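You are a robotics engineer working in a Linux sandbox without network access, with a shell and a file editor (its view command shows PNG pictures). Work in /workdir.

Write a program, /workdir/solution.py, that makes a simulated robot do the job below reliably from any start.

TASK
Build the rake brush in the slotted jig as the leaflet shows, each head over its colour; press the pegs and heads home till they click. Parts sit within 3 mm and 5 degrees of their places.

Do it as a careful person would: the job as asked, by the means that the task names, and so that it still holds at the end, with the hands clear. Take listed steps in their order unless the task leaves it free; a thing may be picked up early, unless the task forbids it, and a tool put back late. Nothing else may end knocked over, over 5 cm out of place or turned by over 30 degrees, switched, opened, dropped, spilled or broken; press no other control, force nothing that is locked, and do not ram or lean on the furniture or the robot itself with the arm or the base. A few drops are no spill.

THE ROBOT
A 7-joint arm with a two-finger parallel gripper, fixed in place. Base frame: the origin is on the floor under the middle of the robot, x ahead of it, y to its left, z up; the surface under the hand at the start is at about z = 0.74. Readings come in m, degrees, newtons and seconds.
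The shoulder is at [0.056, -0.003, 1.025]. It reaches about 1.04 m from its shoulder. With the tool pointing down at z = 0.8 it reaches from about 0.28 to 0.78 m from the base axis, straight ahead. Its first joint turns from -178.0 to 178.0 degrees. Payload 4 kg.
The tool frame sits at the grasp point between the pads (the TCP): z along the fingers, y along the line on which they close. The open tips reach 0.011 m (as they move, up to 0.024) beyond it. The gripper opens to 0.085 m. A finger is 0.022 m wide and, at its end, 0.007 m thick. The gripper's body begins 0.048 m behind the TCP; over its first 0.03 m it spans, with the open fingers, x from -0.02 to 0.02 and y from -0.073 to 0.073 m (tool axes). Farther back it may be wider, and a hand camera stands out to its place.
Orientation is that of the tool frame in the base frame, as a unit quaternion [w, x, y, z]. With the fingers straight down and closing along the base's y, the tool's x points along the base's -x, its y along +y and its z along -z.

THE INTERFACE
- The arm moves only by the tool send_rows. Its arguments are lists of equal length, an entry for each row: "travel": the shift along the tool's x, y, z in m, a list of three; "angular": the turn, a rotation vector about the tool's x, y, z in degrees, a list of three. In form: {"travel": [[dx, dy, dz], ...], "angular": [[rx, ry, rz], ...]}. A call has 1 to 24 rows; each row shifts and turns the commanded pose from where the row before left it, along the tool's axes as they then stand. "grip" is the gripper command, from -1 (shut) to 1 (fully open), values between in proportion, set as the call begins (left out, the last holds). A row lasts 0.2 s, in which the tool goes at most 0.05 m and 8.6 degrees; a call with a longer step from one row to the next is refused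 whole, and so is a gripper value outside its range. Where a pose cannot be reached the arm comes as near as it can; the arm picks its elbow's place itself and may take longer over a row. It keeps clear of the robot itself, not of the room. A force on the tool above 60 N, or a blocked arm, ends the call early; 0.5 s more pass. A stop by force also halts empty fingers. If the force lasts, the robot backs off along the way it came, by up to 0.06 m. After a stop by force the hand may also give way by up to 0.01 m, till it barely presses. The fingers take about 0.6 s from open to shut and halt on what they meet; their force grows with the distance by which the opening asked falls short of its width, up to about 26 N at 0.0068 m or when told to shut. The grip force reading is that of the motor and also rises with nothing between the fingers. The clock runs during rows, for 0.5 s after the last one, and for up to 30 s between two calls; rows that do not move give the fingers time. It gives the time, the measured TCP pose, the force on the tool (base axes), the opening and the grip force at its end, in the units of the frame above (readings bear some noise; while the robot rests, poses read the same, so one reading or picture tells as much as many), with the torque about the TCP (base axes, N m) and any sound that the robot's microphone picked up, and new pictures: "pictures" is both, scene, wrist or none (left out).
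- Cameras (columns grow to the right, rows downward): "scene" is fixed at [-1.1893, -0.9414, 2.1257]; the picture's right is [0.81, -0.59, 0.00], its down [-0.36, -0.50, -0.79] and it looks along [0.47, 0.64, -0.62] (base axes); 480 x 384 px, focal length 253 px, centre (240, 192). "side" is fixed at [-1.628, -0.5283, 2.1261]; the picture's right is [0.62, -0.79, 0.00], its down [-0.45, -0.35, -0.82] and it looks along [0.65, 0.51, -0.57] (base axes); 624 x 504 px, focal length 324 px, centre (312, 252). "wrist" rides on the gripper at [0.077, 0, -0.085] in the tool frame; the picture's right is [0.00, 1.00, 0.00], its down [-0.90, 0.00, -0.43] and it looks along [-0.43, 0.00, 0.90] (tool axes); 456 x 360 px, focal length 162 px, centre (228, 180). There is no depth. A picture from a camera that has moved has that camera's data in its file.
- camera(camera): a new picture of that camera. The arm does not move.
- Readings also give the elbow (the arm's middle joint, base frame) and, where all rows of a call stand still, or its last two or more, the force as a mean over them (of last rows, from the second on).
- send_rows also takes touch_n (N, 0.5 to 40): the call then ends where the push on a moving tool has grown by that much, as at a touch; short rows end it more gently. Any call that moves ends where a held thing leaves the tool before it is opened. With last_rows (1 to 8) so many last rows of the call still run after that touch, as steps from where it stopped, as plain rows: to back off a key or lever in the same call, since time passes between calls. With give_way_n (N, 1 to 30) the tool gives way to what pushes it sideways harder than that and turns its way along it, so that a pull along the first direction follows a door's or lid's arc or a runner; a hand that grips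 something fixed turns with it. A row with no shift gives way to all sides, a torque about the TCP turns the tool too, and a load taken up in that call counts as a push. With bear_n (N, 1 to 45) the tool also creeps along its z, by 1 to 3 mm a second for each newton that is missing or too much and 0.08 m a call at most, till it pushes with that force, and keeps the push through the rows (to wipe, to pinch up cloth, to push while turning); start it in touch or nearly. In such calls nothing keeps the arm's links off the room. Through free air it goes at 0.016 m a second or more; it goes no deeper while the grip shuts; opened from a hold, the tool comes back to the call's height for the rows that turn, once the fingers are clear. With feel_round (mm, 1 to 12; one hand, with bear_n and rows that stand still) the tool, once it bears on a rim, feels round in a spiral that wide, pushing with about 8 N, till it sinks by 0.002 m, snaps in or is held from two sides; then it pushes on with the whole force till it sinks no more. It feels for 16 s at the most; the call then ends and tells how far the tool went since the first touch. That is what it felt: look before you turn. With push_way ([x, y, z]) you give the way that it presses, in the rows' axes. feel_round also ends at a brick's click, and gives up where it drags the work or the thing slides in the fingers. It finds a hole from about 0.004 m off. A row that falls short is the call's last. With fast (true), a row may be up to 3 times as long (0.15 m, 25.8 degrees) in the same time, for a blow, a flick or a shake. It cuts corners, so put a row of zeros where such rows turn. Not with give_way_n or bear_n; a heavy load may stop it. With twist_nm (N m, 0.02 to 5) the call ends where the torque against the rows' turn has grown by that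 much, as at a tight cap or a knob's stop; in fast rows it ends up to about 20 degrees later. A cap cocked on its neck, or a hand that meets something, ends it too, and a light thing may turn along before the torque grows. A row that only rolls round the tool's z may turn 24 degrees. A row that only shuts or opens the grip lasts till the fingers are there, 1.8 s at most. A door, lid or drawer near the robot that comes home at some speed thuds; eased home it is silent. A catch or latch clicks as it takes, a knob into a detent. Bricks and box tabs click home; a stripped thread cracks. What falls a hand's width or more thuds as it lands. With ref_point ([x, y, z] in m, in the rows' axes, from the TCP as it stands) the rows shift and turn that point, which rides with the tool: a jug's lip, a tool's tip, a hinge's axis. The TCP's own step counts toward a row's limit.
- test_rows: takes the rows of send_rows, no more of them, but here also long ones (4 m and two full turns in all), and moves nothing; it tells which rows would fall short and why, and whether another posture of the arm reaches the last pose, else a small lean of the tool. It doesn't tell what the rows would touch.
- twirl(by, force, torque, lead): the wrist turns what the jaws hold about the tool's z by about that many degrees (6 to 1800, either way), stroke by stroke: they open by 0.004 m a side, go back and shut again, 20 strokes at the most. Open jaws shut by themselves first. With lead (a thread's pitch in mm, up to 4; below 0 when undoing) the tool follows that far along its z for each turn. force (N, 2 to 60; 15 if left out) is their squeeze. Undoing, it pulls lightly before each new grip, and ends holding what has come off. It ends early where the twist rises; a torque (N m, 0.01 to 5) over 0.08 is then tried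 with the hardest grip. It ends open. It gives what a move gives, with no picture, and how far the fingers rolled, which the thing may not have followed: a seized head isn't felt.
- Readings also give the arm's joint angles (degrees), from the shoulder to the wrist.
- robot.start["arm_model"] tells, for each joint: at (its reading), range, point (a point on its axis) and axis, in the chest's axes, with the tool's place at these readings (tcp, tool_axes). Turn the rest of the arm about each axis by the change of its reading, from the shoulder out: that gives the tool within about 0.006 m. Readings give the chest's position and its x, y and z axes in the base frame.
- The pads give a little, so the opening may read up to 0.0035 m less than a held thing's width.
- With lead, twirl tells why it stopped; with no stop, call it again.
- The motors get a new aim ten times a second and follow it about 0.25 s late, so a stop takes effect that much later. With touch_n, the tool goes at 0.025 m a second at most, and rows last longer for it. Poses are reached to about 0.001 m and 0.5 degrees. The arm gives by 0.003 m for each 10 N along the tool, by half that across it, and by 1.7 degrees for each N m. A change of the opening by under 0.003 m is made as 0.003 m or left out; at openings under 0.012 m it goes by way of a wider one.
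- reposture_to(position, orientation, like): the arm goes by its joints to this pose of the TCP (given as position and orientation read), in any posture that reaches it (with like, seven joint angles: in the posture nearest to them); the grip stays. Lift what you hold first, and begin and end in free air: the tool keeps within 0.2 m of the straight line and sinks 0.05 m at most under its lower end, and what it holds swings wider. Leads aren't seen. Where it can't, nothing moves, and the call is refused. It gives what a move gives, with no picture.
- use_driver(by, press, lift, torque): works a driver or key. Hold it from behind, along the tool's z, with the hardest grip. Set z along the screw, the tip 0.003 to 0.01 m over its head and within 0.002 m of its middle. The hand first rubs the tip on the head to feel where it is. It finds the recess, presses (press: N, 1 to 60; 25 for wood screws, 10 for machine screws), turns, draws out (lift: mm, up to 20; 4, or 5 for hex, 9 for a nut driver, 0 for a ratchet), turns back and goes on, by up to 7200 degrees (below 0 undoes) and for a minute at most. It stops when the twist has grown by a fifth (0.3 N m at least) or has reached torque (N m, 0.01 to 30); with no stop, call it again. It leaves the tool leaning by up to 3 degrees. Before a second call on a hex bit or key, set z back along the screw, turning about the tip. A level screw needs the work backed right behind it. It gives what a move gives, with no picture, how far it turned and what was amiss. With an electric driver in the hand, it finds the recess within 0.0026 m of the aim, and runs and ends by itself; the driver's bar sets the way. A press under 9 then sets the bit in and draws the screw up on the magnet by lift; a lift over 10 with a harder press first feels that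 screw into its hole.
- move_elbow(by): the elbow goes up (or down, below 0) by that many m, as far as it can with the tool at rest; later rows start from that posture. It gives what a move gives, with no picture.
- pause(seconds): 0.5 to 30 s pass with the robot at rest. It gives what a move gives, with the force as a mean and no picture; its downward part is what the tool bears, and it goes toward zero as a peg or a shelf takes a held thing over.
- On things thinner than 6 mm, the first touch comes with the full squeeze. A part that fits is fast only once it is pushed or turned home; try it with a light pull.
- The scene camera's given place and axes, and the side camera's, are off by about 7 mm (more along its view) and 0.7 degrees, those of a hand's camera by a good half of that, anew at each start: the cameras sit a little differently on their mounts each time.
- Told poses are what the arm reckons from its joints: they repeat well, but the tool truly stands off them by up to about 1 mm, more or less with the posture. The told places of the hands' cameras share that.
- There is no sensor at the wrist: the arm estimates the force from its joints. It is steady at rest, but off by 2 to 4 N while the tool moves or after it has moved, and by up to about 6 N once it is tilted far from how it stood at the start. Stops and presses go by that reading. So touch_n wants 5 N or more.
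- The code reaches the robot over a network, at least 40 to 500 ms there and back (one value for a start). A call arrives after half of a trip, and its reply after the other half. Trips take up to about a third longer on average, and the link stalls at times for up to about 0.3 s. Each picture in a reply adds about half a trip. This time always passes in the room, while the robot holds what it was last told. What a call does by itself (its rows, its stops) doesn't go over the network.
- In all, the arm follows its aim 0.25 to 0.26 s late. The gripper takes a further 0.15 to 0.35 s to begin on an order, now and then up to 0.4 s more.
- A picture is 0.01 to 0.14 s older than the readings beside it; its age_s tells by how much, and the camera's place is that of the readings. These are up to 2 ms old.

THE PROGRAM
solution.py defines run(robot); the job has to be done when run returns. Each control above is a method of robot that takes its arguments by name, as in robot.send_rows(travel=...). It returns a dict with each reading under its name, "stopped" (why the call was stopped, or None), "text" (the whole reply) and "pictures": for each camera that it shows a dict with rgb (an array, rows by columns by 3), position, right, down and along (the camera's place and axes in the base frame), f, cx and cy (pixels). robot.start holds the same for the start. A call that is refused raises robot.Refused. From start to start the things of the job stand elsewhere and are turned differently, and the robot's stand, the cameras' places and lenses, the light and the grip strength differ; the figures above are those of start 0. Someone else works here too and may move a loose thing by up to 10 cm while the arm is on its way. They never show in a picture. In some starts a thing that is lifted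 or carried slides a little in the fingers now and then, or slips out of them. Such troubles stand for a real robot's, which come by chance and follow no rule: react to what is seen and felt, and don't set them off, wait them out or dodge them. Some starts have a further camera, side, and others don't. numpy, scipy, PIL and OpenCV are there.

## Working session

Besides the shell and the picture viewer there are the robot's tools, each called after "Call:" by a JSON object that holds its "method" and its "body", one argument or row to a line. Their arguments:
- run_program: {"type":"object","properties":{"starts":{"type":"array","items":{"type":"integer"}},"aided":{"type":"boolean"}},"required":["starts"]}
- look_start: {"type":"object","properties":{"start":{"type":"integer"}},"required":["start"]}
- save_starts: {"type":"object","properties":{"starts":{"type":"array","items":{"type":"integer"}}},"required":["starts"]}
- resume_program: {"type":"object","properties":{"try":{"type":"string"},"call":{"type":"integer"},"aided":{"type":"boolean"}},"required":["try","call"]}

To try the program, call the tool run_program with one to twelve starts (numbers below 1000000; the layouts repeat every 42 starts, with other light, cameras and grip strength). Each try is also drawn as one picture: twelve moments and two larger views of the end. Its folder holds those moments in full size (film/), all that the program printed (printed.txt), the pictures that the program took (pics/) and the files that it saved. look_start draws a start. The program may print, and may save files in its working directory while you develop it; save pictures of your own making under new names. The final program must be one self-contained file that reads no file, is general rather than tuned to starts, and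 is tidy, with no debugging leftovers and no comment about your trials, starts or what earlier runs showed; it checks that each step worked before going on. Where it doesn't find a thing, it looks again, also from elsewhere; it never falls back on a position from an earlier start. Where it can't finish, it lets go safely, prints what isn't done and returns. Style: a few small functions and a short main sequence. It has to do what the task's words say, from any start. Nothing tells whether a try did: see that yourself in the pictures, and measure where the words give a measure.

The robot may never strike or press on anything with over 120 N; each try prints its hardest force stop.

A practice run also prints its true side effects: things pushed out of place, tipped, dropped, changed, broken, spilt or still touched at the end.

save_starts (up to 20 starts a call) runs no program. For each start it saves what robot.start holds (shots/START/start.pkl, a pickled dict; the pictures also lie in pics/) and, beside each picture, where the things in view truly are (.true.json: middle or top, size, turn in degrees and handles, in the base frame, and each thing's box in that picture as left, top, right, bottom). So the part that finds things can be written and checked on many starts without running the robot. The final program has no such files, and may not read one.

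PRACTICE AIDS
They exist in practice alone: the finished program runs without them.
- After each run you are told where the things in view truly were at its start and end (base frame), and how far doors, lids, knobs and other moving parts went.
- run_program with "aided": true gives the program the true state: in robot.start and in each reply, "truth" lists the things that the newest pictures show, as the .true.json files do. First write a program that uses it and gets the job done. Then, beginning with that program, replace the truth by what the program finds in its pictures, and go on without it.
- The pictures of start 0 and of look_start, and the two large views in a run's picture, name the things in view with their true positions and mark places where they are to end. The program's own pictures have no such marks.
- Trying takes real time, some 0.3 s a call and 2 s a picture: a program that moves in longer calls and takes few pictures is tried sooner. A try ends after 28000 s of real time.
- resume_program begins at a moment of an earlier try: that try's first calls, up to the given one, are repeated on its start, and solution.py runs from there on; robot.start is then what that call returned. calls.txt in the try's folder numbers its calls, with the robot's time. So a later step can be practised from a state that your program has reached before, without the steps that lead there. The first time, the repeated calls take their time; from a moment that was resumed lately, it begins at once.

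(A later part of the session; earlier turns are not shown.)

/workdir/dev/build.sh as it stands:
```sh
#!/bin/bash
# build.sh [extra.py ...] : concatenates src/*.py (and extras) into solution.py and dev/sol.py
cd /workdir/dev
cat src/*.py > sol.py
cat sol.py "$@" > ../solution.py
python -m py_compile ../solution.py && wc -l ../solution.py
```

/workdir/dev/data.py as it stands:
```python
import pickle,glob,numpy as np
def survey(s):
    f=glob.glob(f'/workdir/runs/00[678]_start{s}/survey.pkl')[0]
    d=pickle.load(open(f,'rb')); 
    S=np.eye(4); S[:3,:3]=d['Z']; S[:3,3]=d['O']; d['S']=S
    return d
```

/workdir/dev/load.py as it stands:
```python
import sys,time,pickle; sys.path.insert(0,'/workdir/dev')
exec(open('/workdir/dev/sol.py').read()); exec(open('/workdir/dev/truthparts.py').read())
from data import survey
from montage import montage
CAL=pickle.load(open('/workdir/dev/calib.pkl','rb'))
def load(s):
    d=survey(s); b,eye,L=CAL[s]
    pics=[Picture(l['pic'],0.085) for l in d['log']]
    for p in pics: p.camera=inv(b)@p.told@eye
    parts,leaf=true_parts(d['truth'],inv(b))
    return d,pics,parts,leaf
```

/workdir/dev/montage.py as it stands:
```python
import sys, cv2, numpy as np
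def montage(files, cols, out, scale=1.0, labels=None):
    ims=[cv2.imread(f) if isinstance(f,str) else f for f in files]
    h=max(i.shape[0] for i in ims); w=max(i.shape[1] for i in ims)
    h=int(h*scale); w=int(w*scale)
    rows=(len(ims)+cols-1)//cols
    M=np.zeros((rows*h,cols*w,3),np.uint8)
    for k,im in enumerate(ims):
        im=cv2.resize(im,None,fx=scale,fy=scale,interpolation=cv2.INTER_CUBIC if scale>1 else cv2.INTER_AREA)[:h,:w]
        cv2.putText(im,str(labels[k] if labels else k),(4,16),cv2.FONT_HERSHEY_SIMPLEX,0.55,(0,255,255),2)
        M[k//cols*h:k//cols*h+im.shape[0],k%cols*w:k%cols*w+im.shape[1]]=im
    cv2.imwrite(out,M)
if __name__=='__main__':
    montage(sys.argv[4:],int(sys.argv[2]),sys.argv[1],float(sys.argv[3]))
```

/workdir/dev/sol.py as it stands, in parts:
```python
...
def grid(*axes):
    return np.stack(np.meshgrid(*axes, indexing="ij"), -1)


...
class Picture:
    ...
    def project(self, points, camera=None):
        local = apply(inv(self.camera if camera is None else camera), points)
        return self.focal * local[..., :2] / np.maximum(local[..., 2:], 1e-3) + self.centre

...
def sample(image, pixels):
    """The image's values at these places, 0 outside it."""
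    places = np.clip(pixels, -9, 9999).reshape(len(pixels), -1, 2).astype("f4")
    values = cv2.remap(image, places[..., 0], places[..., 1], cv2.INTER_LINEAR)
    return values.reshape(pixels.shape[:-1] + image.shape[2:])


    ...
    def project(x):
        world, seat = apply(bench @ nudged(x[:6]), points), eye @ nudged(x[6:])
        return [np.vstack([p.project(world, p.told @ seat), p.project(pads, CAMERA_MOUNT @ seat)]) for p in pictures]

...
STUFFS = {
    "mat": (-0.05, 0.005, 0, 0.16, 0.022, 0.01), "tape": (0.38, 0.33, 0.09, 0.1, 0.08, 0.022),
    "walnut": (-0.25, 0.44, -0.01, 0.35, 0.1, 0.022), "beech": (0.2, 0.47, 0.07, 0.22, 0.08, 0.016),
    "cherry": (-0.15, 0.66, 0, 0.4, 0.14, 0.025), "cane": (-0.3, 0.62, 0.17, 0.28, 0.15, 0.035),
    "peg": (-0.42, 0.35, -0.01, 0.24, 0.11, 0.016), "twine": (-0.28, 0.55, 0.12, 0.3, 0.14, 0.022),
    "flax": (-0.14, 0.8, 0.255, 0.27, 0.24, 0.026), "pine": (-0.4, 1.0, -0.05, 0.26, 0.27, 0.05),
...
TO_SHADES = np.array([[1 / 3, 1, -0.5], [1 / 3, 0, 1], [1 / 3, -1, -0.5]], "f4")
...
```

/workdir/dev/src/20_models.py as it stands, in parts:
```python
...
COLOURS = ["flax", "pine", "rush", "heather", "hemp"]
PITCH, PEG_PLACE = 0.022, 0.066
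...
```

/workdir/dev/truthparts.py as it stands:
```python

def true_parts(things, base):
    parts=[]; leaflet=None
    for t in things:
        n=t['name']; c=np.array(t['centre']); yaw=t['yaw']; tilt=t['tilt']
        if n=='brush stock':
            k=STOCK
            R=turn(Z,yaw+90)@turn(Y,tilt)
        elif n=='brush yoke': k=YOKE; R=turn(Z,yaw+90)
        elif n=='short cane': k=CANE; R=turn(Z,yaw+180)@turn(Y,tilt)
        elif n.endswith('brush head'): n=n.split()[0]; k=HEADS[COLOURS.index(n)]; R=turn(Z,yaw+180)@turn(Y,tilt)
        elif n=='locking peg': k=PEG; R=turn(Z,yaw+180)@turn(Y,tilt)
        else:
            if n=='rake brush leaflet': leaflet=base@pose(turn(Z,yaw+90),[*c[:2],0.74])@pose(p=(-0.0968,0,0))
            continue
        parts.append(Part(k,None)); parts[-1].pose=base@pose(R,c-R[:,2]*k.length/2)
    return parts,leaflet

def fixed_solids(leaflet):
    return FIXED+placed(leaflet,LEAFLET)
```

```bash
cd /workdir/dev; cat exp3.py; cat survey_prog.py | head -120; cat dettest.py; ls ../runs
```

```text
def say(tag, arm, r):
    extra={k:r[k] for k in r if k not in KEYS and not k.startswith(('joints allow','mean','stopped'))}
    print(' ',tag, 't%.0f'%r['time'], np.round(arm.tool[:3,3]*1000,1).tolist(),'aim-', np.round((arm.aim-arm.tool)[:3,3]*1000,1).tolist(), 'w%.1f'%(r['width']*1000), np.round(r['contact_force'],1).tolist(), (r['stopped'] or '')[:60], extra or '')
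def tr(arm,p):
    L=[t for t in arm.reading['truth'] if p.name in t['name']]
    if not L: return
    t=min(L,key=lambda t:norm(apply(arm.base,t['centre'])-arm.tool[:3,3]))
    print('     truth',np.round(apply(arm.base,t['centre'])*1000).tolist(),t['yaw'],t['tilt'],np.round((np.array(t['foot_top_z'])-.74)*1000).tolist())


def run(robot):
    global KEYS
    KEYS=set(robot.start)-{'heard'}
    arm=Arm(robot); arm.rebase(pose(p=(0.57,-0.05,0.74)))
    def show():
        for t in arm.reading['truth']:
            if t['name'] in ('brush yoke','brush stock','locking peg','short cane') and t['centre'][2]>0.76: print('    ',t['name'],np.round(apply(arm.base,t['centre'])*1000).tolist(),t['yaw'],t['tilt'],np.round((np.array(t['foot_top_z'])-.74)*1000).tolist())
    start=arm.aim
    for d in (0.004,0.006,0.008,0.01,0.012,0.014,0.016):
        say('d%.3f'%d,arm,arm.line(raised(start,-d),step=0.001))
        if 'heard' in arm.reading or d>0.011:
            keep=arm.aim
            arm.line(raised(start,0.04),pictures='wrist'); show()
            arm.line(raised(keep,0.004))
import numpy as np, cv2, pickle
from scipy.spatial.transform import Rotation

X, Y, Z = np.eye(3)
DOWN = np.diag([-1.0, 1.0, -1.0])

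def unit(v):
    v = np.asarray(v, float)
    return v / np.linalg.norm(v, axis=-1, keepdims=True)

def turn(axis, degrees):
    return Rotation.from_rotvec(unit(axis) * np.radians(degrees)).as_matrix()

def pose(R=np.eye(3), p=(0, 0, 0)):
    T = np.eye(4)
    T[:3, :3], T[:3, 3] = R, p
    return T

def shifted(T, by):
    return pose(T[:3, :3], T[:3, 3] + by)

def apply(T, points):
    return np.asarray(points) @ T[:3, :3].T + T[:3, 3]

inv = np.linalg.inv

class Kinematics:
    def __init__(self, start):
        model = start["arm_model"]
        chest = pose(np.array(start["chest axes"]).T, start["chest position"])
        self.at = np.radians(model["at"])
        self.low, self.high = np.radians(model["range"]).T
        self.points = apply(chest, model["point"])
        self.axes = unit(model["axis"]) @ chest[:3, :3].T
        self.tool = chest @ pose(np.array(model["tool_axes"]).T, model["tcp"])
        self.cross = [np.cross(np.eye(3), a) for a in self.axes]

    def forward(self, q):
        R, p = np.tile(np.eye(3), (len(q), 1, 1)), np.zeros((len(q), 3))
        points, axes = [], []
        for point, axis, K, angle in zip(self.points, self.axes, self.cross, (q - self.at).T):
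            points.append(R @ point + p)
            axes.append(R @ axis)
            angle = angle[:, None, None]
            R = R @ (np.eye(3) + np.sin(angle) * K + (1 - np.cos(angle)) * (K @ K))
            p = points[-1] - R @ point
        T = np.tile(np.eye(4), (len(q), 1, 1))
        T[:, :3, :3], T[:, :3, 3] = R @ self.tool[:3, :3], R @ self.tool[:3, 3] + p
        return T, np.stack(points, 1), np.stack(axes, 1)

    def solve(self, goals, q, rounds=40, margin=np.radians(8)):
        low, high = self.low + margin, self.high - margin
        q = np.clip(q, low, high)
        for i in range(rounds):
            T, points, axes = self.forward(q)
            twist = Rotation.from_matrix(goals[:, :3, :3] @ T[:, :3, :3].transpose(0, 2, 1)).as_rotvec()
            error = np.hstack([goals[:, :3, 3] - T[:, :3, 3], 0.3 * twist])
            J = np.concatenate([np.cross(axes, T[:, None, :3, 3] - points), 0.3 * axes], 2)
            ease = -0.15 * ((2 * q - low - high) / (high - low)) ** 7
            ease[:, 2] -= 0.1 * q[:, 2]
            ease *= i < rounds - 6
            rest = error - np.einsum("nj,njk->nk", ease, J)
            A = J.transpose(0, 2, 1) @ J + 3e-4 * np.eye(6)
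            step = ease + (J @ np.linalg.solve(A, rest[..., None]))[..., 0]
            step /= np.maximum(1, np.abs(step).max(1, keepdims=True) / 0.4)
            q = np.clip(q + step, low, high)
        return q, np.linalg.norm(error, axis=1) < 0.001

    def seeds(self, goal):
        wrist = goal[:3, 3] - 0.3 * goal[:3, 2]
        heading = np.degrees(np.arctan2(wrist[1], wrist[0] - self.points[0, 0]))
        return np.radians([[heading, 35, 0, 85, j5, j6, j7] for j5, j6 in ((0, 60), (90, 60), (-90, 60), (0, -50), (90,-50), (-90,-50))
                           for j7 in (-110, 0, 110)])

def told_pose(o):
    w, x, y, z = o["orientation"]
    return pose(Rotation.from_quat([x, y, z, w]).as_matrix(), o["position"])

class Arm:
    def __init__(s, robot):
        s.robot = robot; s.kin = Kinematics(robot.start); s.take(robot.start)
    def take(s, o):
        s.o = o; s.T = told_pose(o); s.q = np.radians(o['joint angles']); return o
    def posture(s, T):
        q = np.vstack([s.q, s.kin.seeds(T)])
        q, ok = s.kin.solve(np.tile(T, (len(q), 1, 1)), q)
        if not ok.any(): return None
        q = q[ok]
        cost = np.abs(q - s.q).max(1) * 0.3 + np.abs(q[:, 2]) + 0.3*np.abs(q[:,4])
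        return q[np.argmin(cost)]
    def swing(s, T):
        q = s.posture(T)
        if q is None:
            print('no IK', np.round(T[:3,3],3)); return None
        x, y, z, w = Rotation.from_matrix(T[:3, :3]).as_quat()
        t0=s.o['time']; q0=s.q
        try:
            o = s.take(s.robot.reposture_to(position=T[:3, 3].tolist(), orientation=[w, x, y, z], like=np.degrees(q).tolist()))
        except s.robot.Refused as e:
            print('refused', e, np.degrees(q0).round(), np.degrees(q).round()); return None
        0 and print('swing', np.round((s.T[:3,3]-T[:3,3])*1000,1), 'q', np.degrees(q).round(), 'dq', np.degrees(s.q-q).round(), 't', round(o['time']-t0,1), o['stopped'])
        return o
    def rows(s, T, step=0.045, astep=8):
        d=T[:3,3]-s.T[:3,3]; w=Rotation.from_matrix(s.T[:3,:3].T@T[:3,:3]).as_rotvec()
        n=max(1,int(np.ceil(max(np.linalg.norm(d)/step,np.degrees(np.linalg.norm(w))/astep))))
        return ([((s.T[:3,:3]@Rotation.from_rotvec(w*i/n).as_matrix()).T@d/n).tolist() for i in range(n)],[np.degrees(w/n).tolist()]*n)
    def line(s, T, step=0.045, astep=8, still=0, **kw):
        tr, an = s.rows(T, step, astep)
        tr+=[[0,0,0]]*still; an+=[[0,0,0]]*still
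        for i in range(0,len(tr),24):
            o=s.take(s.robot.send_rows(travel=tr[i:i+24],angular=an[i:i+24],**kw))
            if o['stopped']: break
        return o
def run(robot):
    a=Arm(robot); T={}; log=[]
    def note(o):
        for t in o.get('truth') or []:
            T[(t['name'],tuple(np.round(t['centre'],2)))]=t
    note(robot.start)
    def look(p,R):
exec(open('/workdir/dev/load.py').read())
def overlay(v,rgb,kind,where,size=0.16):
    c=middle_of(kind,where); cut=v.cut(c,size,200)
    zoom=cut.focal/v.focal; im=cv2.warpAffine(rgb[...,::-1].copy(),np.c_[zoom*np.eye(2),cut.centre-zoom*v.centre],(200,200)).astype('u1')
    st=cut.render(placed(where,kind.solids))[1]
    im[cv2.morphologyEx(st,cv2.MORPH_GRADIENT,np.ones((2,2)))>0]=(255,0,255)
    return im
if __name__=='__main__':
  bad=[];lab=[]
  for s in map(int,sys.argv[1:]):
    d,pics,parts,leaf=load(s); t0=time.time()
    F=[MAT]+TAPES+fixed_solids(leaf); others=[x for p in parts if p.kind is CANE for x in p.solids()]
    pics=pics[3:9]; views=[view_of(p,p.camera,F) for p in pics]; out=[]
    for kind in [STOCK,YOKE]+HEADS+[PEG,PEG]:
        where,worth=find(kind,views,F,others); others=others+placed(where,kind.solids)
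        c=middle_of(kind,where); t=min([p for p in parts if p.kind is kind],key=lambda p:norm(middle_of(kind,p.pose)-c))
        e=(c-middle_of(kind,t.pose))*1000; dt=angle_between(where[:3,2],Z)-angle_between(t.pose[:3,2],Z)
        out.append('%s %.2f %s t%+.0f'%(t.name[:4],worth,','.join('%.0f'%x for x in e),dt))
        if angle_between(t.pose[:3,2],Z) % 90 > 2 and abs(angle_between(t.pose[:3,2],Z)-90)>2 or norm(e)>3: out[-1]+=' <'+str(round(angle_between(t.pose[:3,2],Z)))+' '+str(np.round(DBG,2).tolist())+'>'
        if norm(e)>3 or abs(dt)>4 or worth<0.4:
            i=min(range(6),key=lambda i:norm(views[i].project(c)-(228,120))); bad.append(overlay(views[i],pics[i].rgb,kind,where)); lab.append(f'{s} {t.name}')
    print(s,'%.0fs'%(time.time()-t0),' | '.join(out),flush=True)
  if bad: montage(bad[:28],7,'/workdir/view/m.png',1,lab)
002_start1
003_start2
005_start0
005_start1
006_start0
007_start1
007_start2
007_start3
007_start4
007_start5
007_start6
007_start7
008_start10
008_start11
008_start12
008_start13
008_start14
008_start15
008_start16
008_start17
008_start18
008_start19
008_start8
008_start9
009_start0
010_start2
011_start6
012_start6
013_start6
014_start6
```

View /workdir/start0/pics/000_wrist.png

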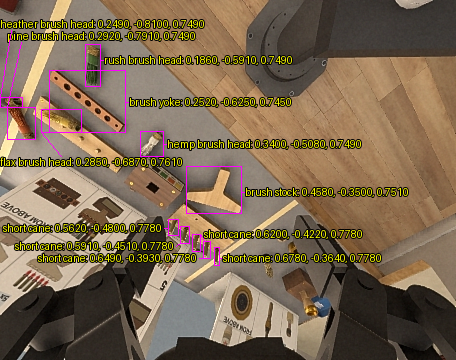

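```bash
cd /workdir/dev; sed -n 120,200p survey_prog.py; cat exp2.py; sed -n 1,60p exp1.py
```

```text
    def look(p,R):
        if a.swing(pose(R,p)) is None: return
        a.take(robot.pause(seconds=0.5))
        o=robot.camera(camera='wrist'); note(o)
        log.append(dict(pic={k:v for k,v in o['pictures']['wrist'].items()},T=a.T,j=a.o['joint angles']))
    s=np.sign(a.T[1,3]) or 1
    for ang in (40*s,0,-40*s):
        Q=turn(Z,ang); look(Q@[0.62,0,1.12],Q@turn(Y,-20)@turn(Z,180)@DOWN)
    canes=[t for t in T.values() if t['name']=='short cane']
    c=np.mean([t['centre'] for t in canes],0); Q=turn(Z,canes[0]['yaw']+90)
    O=c-Q@[0.065,0.19,0]; O[2]=0.74
    print('origin',O,len(canes),canes[0]['yaw'])
    def view(cam,tilt,yaw=180):
        R=Q@turn(Y,-tilt)@turn(Z,yaw)@DOWN
        look(O+Q@cam-R@[0.077,0,-0.085],R)
    for y in (-0.24,0,0.24): view([-0.1,y,0.26],15)
    for y in (0.2,0,-0.2): view([0.05,y,0.26],15)
    view([-0.15,0.03,0.24],10,yaw=-30)
    a.line(shifted(a.T,[0,0,-0.07]),still=2); o=robot.camera(camera='wrist'); note(o); log.append(dict(pic=o['pictures']['wrist'],T=a.T,j=a.o['joint angles']))
    pickle.dump(dict(log=log,truth=list(T.values()),O=O,Z=Q,start={k:v for k,v in robot.start.items() if k!='truth'}),open('survey.pkl','wb'))

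def say(tag, arm, r):
    extra={k:r[k] for k in r if k not in KEYS and not k.startswith(('joints allow','mean','stopped'))}
    print(' ',tag, 't%.0f'%r['time'], np.round(arm.tool[:3,3]*1000,1).tolist(),'aim-', np.round((arm.aim-arm.tool)[:3,3]*1000,1).tolist(), 'w%.1f'%(r['width']*1000), np.round(r['contact_force'],1).tolist(), (r['stopped'] or '')[:60], extra or '')
def tr(arm,p):
    L=[t for t in arm.reading['truth'] if p.name in t['name']]
    if not L: return
    t=min(L,key=lambda t:norm(apply(arm.base,t['centre'])-arm.tool[:3,3]))
    print('     truth',np.round(apply(arm.base,t['centre'])*1000).tolist(),t['yaw'],t['tilt'],np.round((np.array(t['foot_top_z'])-.74)*1000).tolist())

def run(robot):
    global KEYS
    KEYS=set(robot.start)
    arm=Arm(robot); T={}
    def look(p,R):
        q,c=arm.kinematics.postures(pose(R,p)[None],arm.q); arm.travel(q[0],[box((0,0,0),(1,1,0.1))._replace(pose=arm.base@pose(p=(0.6,0,0.74)))])
        o=robot.camera(camera='wrist')
        for t in o['truth']: T[(t['name'],tuple(np.round(t['centre'],2)))]=t
    for ang in (40,0,-40):
        Q=turn(Z,ang); look(Q@[0.62,0,1.12],Q@turn(Y,-20)@turn(Z,180)@DOWN)
    canes=[t for t in T.values() if t['name']=='short cane']
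    c=np.mean([t['centre'] for t in canes],0); Q=turn(Z,canes[0]['yaw']+90)
    O=c-Q@[0.067,0.19,0]; O[2]=0.74
    arm.rebase(pose(Q,O))
    for y in (-0.2,0.2): look((-0.1,y,0.2),turn(Y,-15)@turn(Z,180)@DOWN)
    parts,leaf=true_parts(T.values(),arm.base); set_goals(parts); F=fixed_solids(leaf)
    order=[p for k in (STOCK,CANE,YOKE,PEG,HEAD) for p in sorted(parts,key=lambda p:p.goal[1,3]) if p.kind is k]
    for p in order:
        others=F+[x for o in parts if o is not p for x in o.solids()]
        short={STOCK.name:0.02,PEG.name:0.008}.get(p.kind.name,0)
        goal=raised(p.goal,short)
        pl=plan_move(arm,p,goal@spins(p.kind,90 if p.kind is not PEG else 30),others,others)
        if not pl: print('== none',p.name); continue
        print('==',p.name,round(pl.cost,1),(pl.put[:3,3]*1000).round(1),pl.put[:3,2].round(2))
        arm.grip(pl.gape)
        q,_=arm.kinematics.solve(raised(pl.pick,HOVER)[None],pl.pick_posture[None])
        arm.travel(q[0],others+p.solids()+[MAT])
        say('down',arm,arm.line(pl.pick,touch_n=10))
        say('shut',arm,arm.grip(0))
        hold=inv(p.pose)@arm.tool
        arm.line(raised(arm.aim,0.04))
        arm.load=balls_in(placed(inv(hold),p.kind.solids))
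        depth={STOCK.name:0.02,CANE.name:0.016,YOKE.name:0.044,PEG.name:0.019,HEAD.name:0.012}[p.kind.name]
        q,_=arm.kinematics.solve(raised(pl.put,depth+0.02)[None],pl.put_posture[None])
        arm.travel(q[0],others+[MAT])
        say('near',arm,arm.line(raised(pl.put,depth+0.004),pictures='wrist')); tr(arm,p)
        say('in',arm,arm.line(raised(pl.put,-0.003*(p.kind in (CANE,YOKE,HEAD))),touch_n=8,pictures='wrist')); tr(arm,p)
        if arm.tool[2,3]>pl.put[2,3]+0.002 or p.kind is HEAD:
            say('bear',arm,arm.bear(10,pictures='wrist')); tr(arm,p)
        if arm.tool[2,3]>pl.put[2,3]+depth-0.004:
            say('feel',arm,arm.bear(10,2,feel_round=4,pictures='wrist')); tr(arm,p)
        if p.kind is HEAD:
            for f in (15,25): say('bear%d'%f,arm,arm.bear(f,pictures='wrist')); tr(arm,p)
        say('open',arm,arm.grip(p.kind.width+0.008))
        arm.load=np.zeros((0,4))
        say('back',arm,arm.line(arm.aim@pose(p=(0,0,-0.05)),pictures='wrist')); tr(arm,p)
        p.pose=p.goal
        if p.kind is PEG:
            arm.grip(0.012)
            top=pose(turn(Z,90*np.sign(p.goal[1,3]))@DOWN,p.goal[:3,3]+(0.041+tip_reach(0))*Z)
            q,_=arm.kinematics.postures(raised(top,0.05)[None],arm.q); arm.travel(q[0],others+[MAT]); arm.grip(0)
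            say('touch',arm,arm.line(raised(top,-0.004),touch_n=6,pictures='wrist')); tr(arm,p)
            for f in (10,15,20,25,30): say('bear%d'%f,arm,arm.bear(f,pictures='wrist')); tr(arm,p)
            arm.line(raised(arm.aim,0.06),pictures='wrist'); tr(arm,p)

def say(tag, arm, r):
    print(tag, 't%.1f'%r['time'], (arm.tool[:3,3]*1000).round(1), 'w%.1f'%(r['width']*1000), np.round(r['contact_force'],1), r['stopped'], '|', [l for l in r['text'].split('\n') if not l.startswith(('time','position','orient','contact','wrist','width','gripper_f','joint','elbow','chest'))], [k for k in r if k not in KEYS])

def run(robot):
    global KEYS
    KEYS=set(robot.start)
    arm=Arm(robot); T={}
    def look(p,R):
        q,c=arm.kinematics.postures(pose(R,p)[None],arm.q); arm.travel(q[0],[box((0,0,0),(1,1,0.1))._replace(pose=arm.base@pose(p=(0.6,0,0.74)))])
        o=robot.camera(camera='wrist')
        for t in o['truth']: T[(t['name'],tuple(np.round(t['centre'],2)))]=t
    for ang in (40,0,-40):
        Q=turn(Z,ang); look(Q@[0.62,0,1.12],Q@turn(Y,-20)@turn(Z,180)@DOWN)
    canes=[t for t in T.values() if t['name']=='short cane']
    c=np.mean([t['centre'] for t in canes],0); Q=turn(Z,canes[0]['yaw']+90)
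    O=c-Q@[0.067,0.19,0]; O[2]=0.74
    arm.rebase(pose(Q,O))
    for y in (-0.2,0.2): look((-0.1,y,0.2),turn(Y,-15)@turn(Z,180)@DOWN)
    parts,leaf=true_parts(T.values(),arm.base); set_goals(parts); F=fixed_solids(leaf)
    order=[p for k in (STOCK,CANE) for p in sorted(parts,key=lambda p:p.goal[1,3]) if p.kind is k]
    for p in order[:3]:
        others=F+[x for o in parts if o is not p for x in o.solids()]
        short={STOCK.name:0.02}.get(p.kind.name,0)
        goal=raised(p.goal,short)
        pl=plan_move(arm,p,goal@spins(p.kind,90),others,others)
        print('==',p.name,pl.cost,(pl.pick[:3,3]*1000).round(1),(pl.put[:3,3]*1000).round(1))
        say('gape',arm,arm.grip(pl.gape))
        q,_=arm.kinematics.solve(raised(pl.pick,HOVER)[None],pl.pick_posture[None])
        arm.travel(q[0],others+p.solids()+[MAT])
        say('over',arm,arm.reading)
        say('down',arm,arm.line(pl.pick,touch_n=10))
        say('shut',arm,arm.grip(0))
        hold=inv(p.pose)@arm.tool
        say('lift',arm,arm.line(raised(arm.tool,0.04),pictures='wrist'))
        print([t for t in arm.reading['truth'] if p.kind.name in t['name']][:1], inv(arm.base)@arm.tool@inv(hold)@[0,0,p.kind.length/2,1])
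        arm.load=balls_in(placed(inv(hold),p.kind.solids))
        depth={STOCK.name:0.02,CANE.name:0.014}[p.kind.name]
        q,_=arm.kinematics.solve(raised(pl.put,depth+0.02)[None],pl.put_posture[None])
        arm.travel(q[0],others+[MAT])
        say('over',arm,arm.reading)
        say('near',arm,arm.line(raised(pl.put,depth+0.004),pictures='wrist'))
        print([t for t in arm.reading['truth'] if p.kind.name in t['name']][:1], inv(arm.base)@arm.tool@inv(hold)@[0,0,p.kind.length/2,1])
        say('in',arm,arm.line(raised(pl.put,-0.003*(p.kind is CANE)),touch_n=8,pictures='wrist'))
        if arm.tool[2,3]>pl.put[2,3]+depth-0.004:
            say('feel',arm,arm.rows(np.zeros((2,3)),np.zeros((2,3)),bear_n=10,feel_round=4,push_way=(-arm.tool[2,:3]).tolist(),pictures='wrist'))
        print([t for t in arm.reading['truth'] if p.kind.name in t['name']][:1])
        say('open',arm,arm.grip(p.kind.width+0.008))
        arm.load=np.zeros((0,4))
        say('back',arm,arm.line(arm.tool@pose(p=(0,0,-0.05)),pictures='wrist'))
        print([t for t in arm.reading['truth'] if p.kind.name in t['name']])
        p.pose=p.goal
```

```bash
cd /workdir/dev; python - <<'E'
import pickle
exec(open('load.py').read())
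for s in range(20):
    d=survey(s); b=CAL[s][0]; st=d['start']
    print(s, np.round(b[:3,3],3), round(np.degrees(np.arctan2(b[1,0],b[0,0]))), 'tool',np.round(st['position'],2), np.round(st['orientation'],2), np.round(st['joint angles']).astype(int), list(st['pictures']), 'sh', np.round(st['chest position'],2))
print(st.keys())
E
```

```text
0 [ 0.438 -0.509  0.738] -45 tool [ 0.33 -0.32  1.06] [ 0. -0.  1.  0.] [ -51   15    0   86    0   79 -129] ['scene', 'wrist', 'side'] sh [ 0.   -0.    1.02]
1 [ 0.67  -0.101  0.74 ] 0 tool [ 0.33 -0.26  1.03] [0. 0. 1. 0.] [ -39   10    6   97   -1   72 -135] ['scene', 'wrist', 'side'] sh [-0.   -0.    1.02]
2 [0.57 0.   0.74] 0 tool [ 0.48 -0.08  1.03] [0. 0. 1. 0.] [  17   19   39   91  -12   75 -156] ['scene', 'wrist', 'side'] sh [-0.   -0.    1.02]
3 [ 0.62  -0.099  0.739] 0 tool [ 0.35 -0.3   1.05] [0. 0. 1. 0.] [ -45   15    1   89    0   76 -134] ['scene', 'wrist', 'side'] sh [ 0.   -0.    1.02]
4 [ 0.67 -0.05  0.74] 0 tool [0.35 0.34 1.03] [ 0. -0.  1.  0.] [ 50  20   1  84   0  76 131] ['scene', 'wrist', 'side'] sh [-0.   -0.    1.02]
5 [ 0.62 -0.1   0.74] 0 tool [0.48 0.   1.03] [ 0. -0.  1.  0.] [-41  30 -65  88  27  80 154] ['scene', 'wrist', 'side'] sh [0.   0.   1.02]
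6 [ 0.57  -0.049  0.739] 0 tool [ 0.35 -0.3   1.  ] [0. 0. 1. 0.] [ -46   17    0   95    0   68 -133] ['scene', 'wrist', 'side'] sh [ 0.   -0.    1.02]
7 [ 0.52  -0.15   0.739] 0 tool [ 0.34 -0.31  1.03] [-0.  0.  1.  0.] [ -46   16    2   90    0   74 -132] ['scene', 'wrist', 'side'] sh [0.   0.   1.02]
8 [ 0.62 -0.15  0.74] 0 tool [ 0.26 -0.38  1.04] [0. 0. 1. 0.] [ -61   17    1   87    0   76 -118] ['scene', 'wrist', 'side'] sh [-0.    0.    1.02]
9 [ 0.671 -0.099  0.74 ] 0 tool [0.42 0.19 1.02] [0. 0. 1. 0.] [ -2  19 -39  92  12  73 141] ['scene', 'wrist', 'side'] sh [-0.   -0.    1.02]
10 [ 0.67  -0.099  0.74 ] 0 tool [ 0.34 -0.31  1.1 ] [ 0. -0.  1.  0.] [ -34   14   19   80   -5   86 -127] ['scene', 'wrist', 'side'] sh [-0.   -0.    1.02]
11 [ 0.621 -0.2    0.74 ] 0 tool [0.48 0.26 1.02] [ 0. -0.  1.  0.] [ 16  28 -26  76  12  78 139] ['scene', 'wrist', 'side'] sh [-0.   -0.    1.02]
12 [ 0.669 -0.1    0.739] 0 tool [0.45 0.09 1.05] [0. 0. 1. 0.] [-31  25 -65  89  23  80 145] ['scene', 'wrist', 'side'] sh [-0.   -0.    1.02]
13 [ 0.67 -0.1   0.74] 0 tool [0.42 0.18 1.1 ] [0. 0. 1. 0.] [  4  15 -30  82   7  85 147] ['scene', 'wrist', 'side'] sh [0.   0.   1.02]
14 [ 0.62 -0.1   0.74] 0 tool [0.43 0.19 1.05] [0. 0. 1. 0.] [  2  18 -34  86  10  78 143] ['scene', 'wrist', 'side'] sh [ 0.   -0.    1.02]
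15 [ 0.621 -0.149  0.74 ] 0 tool [ 0.49 -0.24  1.02] [0. 0. 1. 0.] [  -7   28   36   78  -16   79 -137] ['scene', 'wrist', 'side'] sh [-0.    0.    1.02]
16 [ 0.67 -0.1   0.74] 0 tool [0.44 0.17 1.03] [0. 0. 1. 0.] [ -4  20 -40  90  13  75 142] ['scene', 'wrist', 'side'] sh [0.   0.   1.02]
17 [ 0.521 -0.1    0.74 ] 0 tool [ 0.48 -0.24  1.02] [0. 0. 1. 0.] [  -8   27   36   79  -16   79 -136] ['scene', 'wrist', 'side'] sh [ 0.   -0.    1.02]
18 [ 0.668 -0.05   0.737] 0 tool [0.45 0.03 1.03] [ 0.  0.  1. -0.] [130 -44  82  96  43  91 130] ['scene', 'wrist', 'side'] sh [-0.   -0.    1.02]
19 [0.651 0.156 0.74 ] 45 tool [0.46 0.02 1.07] [0. 0. 1. 0.] [-45  41 -94  86  41  95 135] ['scene', 'wrist', 'side'] sh [0.   0.   1.02]
dict_keys(['stopped', 'text', 'time', 'position', 'orientation', 'contact_force', 'wrist_torque', 'width', 'gripper_force', 'joint angles', 'elbow', 'chest position', 'chest axes', 'pictures', 'arm_model'])
```

```bash
cd /workdir/dev; cat > lab.py <<'E'
exec(open('/workdir/dev/load.py').read())
ims=[];S=[]
for s in range(20):
    d,pics,parts,leaf=load(s)
    p=pics[-2]
    pts=grid([-0.037],np.arange(0.06,-0.06,-0.0008),np.arange(0.046,0,-0.0008))[0].transpose(1,0,2)
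    ims.append(sample(p.rgb,p.project(pts))[...,::-1].astype('u1').copy())
    sh=[]
    for y in np.arange(2,-3,-1)*PITCH:
        q=grid([-0.037],y+np.linspace(-.005,.005,5),0.03+np.linspace(-.005,.005,5)).reshape(-1,3)
        sh.append(np.median(np.log(sample(p.rgb,p.project(q))+8)@TO_SHADES,0))
    sh=np.array(sh); S.append(sh-sh.mean(0))
S=np.array(S); print(np.median(S,0).round(2)); print(S.std(0).round(2)); print(np.abs(S-np.median(S,0)).max((1,2)).round(2))
print(np.array([STUFFS[c][:3] for c in COLOURS])-np.mean([STUFFS[c][:3] for c in COLOURS],0))
montage(ims,5,'/workdir/view/m.png',1)
E
./build.sh; python lab.py
```

```text
862 ../solution.py
[[ 0.26  0.36  0.14]
 [-0.05  0.56 -0.16]
 [-0.23 -0.25  0.24]
 [-0.66 -0.25 -0.11]
 [ 0.69 -0.4  -0.1 ]]
[[0.13 0.17 0.07]
 [0.04 0.27 0.08]
 [0.12 0.12 0.12]
 [0.33 0.13 0.06]
 [0.36 0.2  0.05]]
[0.75 0.08 0.74 0.72 0.73 0.74 0.72 0.74 0.04 0.08 0.04 0.04 0.06 0.06
 0.04 0.06 0.07 0.03 0.04 0.12]
[[ 0.218  0.355  0.149]
 [-0.042  0.555 -0.156]
 [-0.222 -0.275  0.214]
 [-0.512 -0.305 -0.126]
 [ 0.558 -0.33  -0.081]]
```

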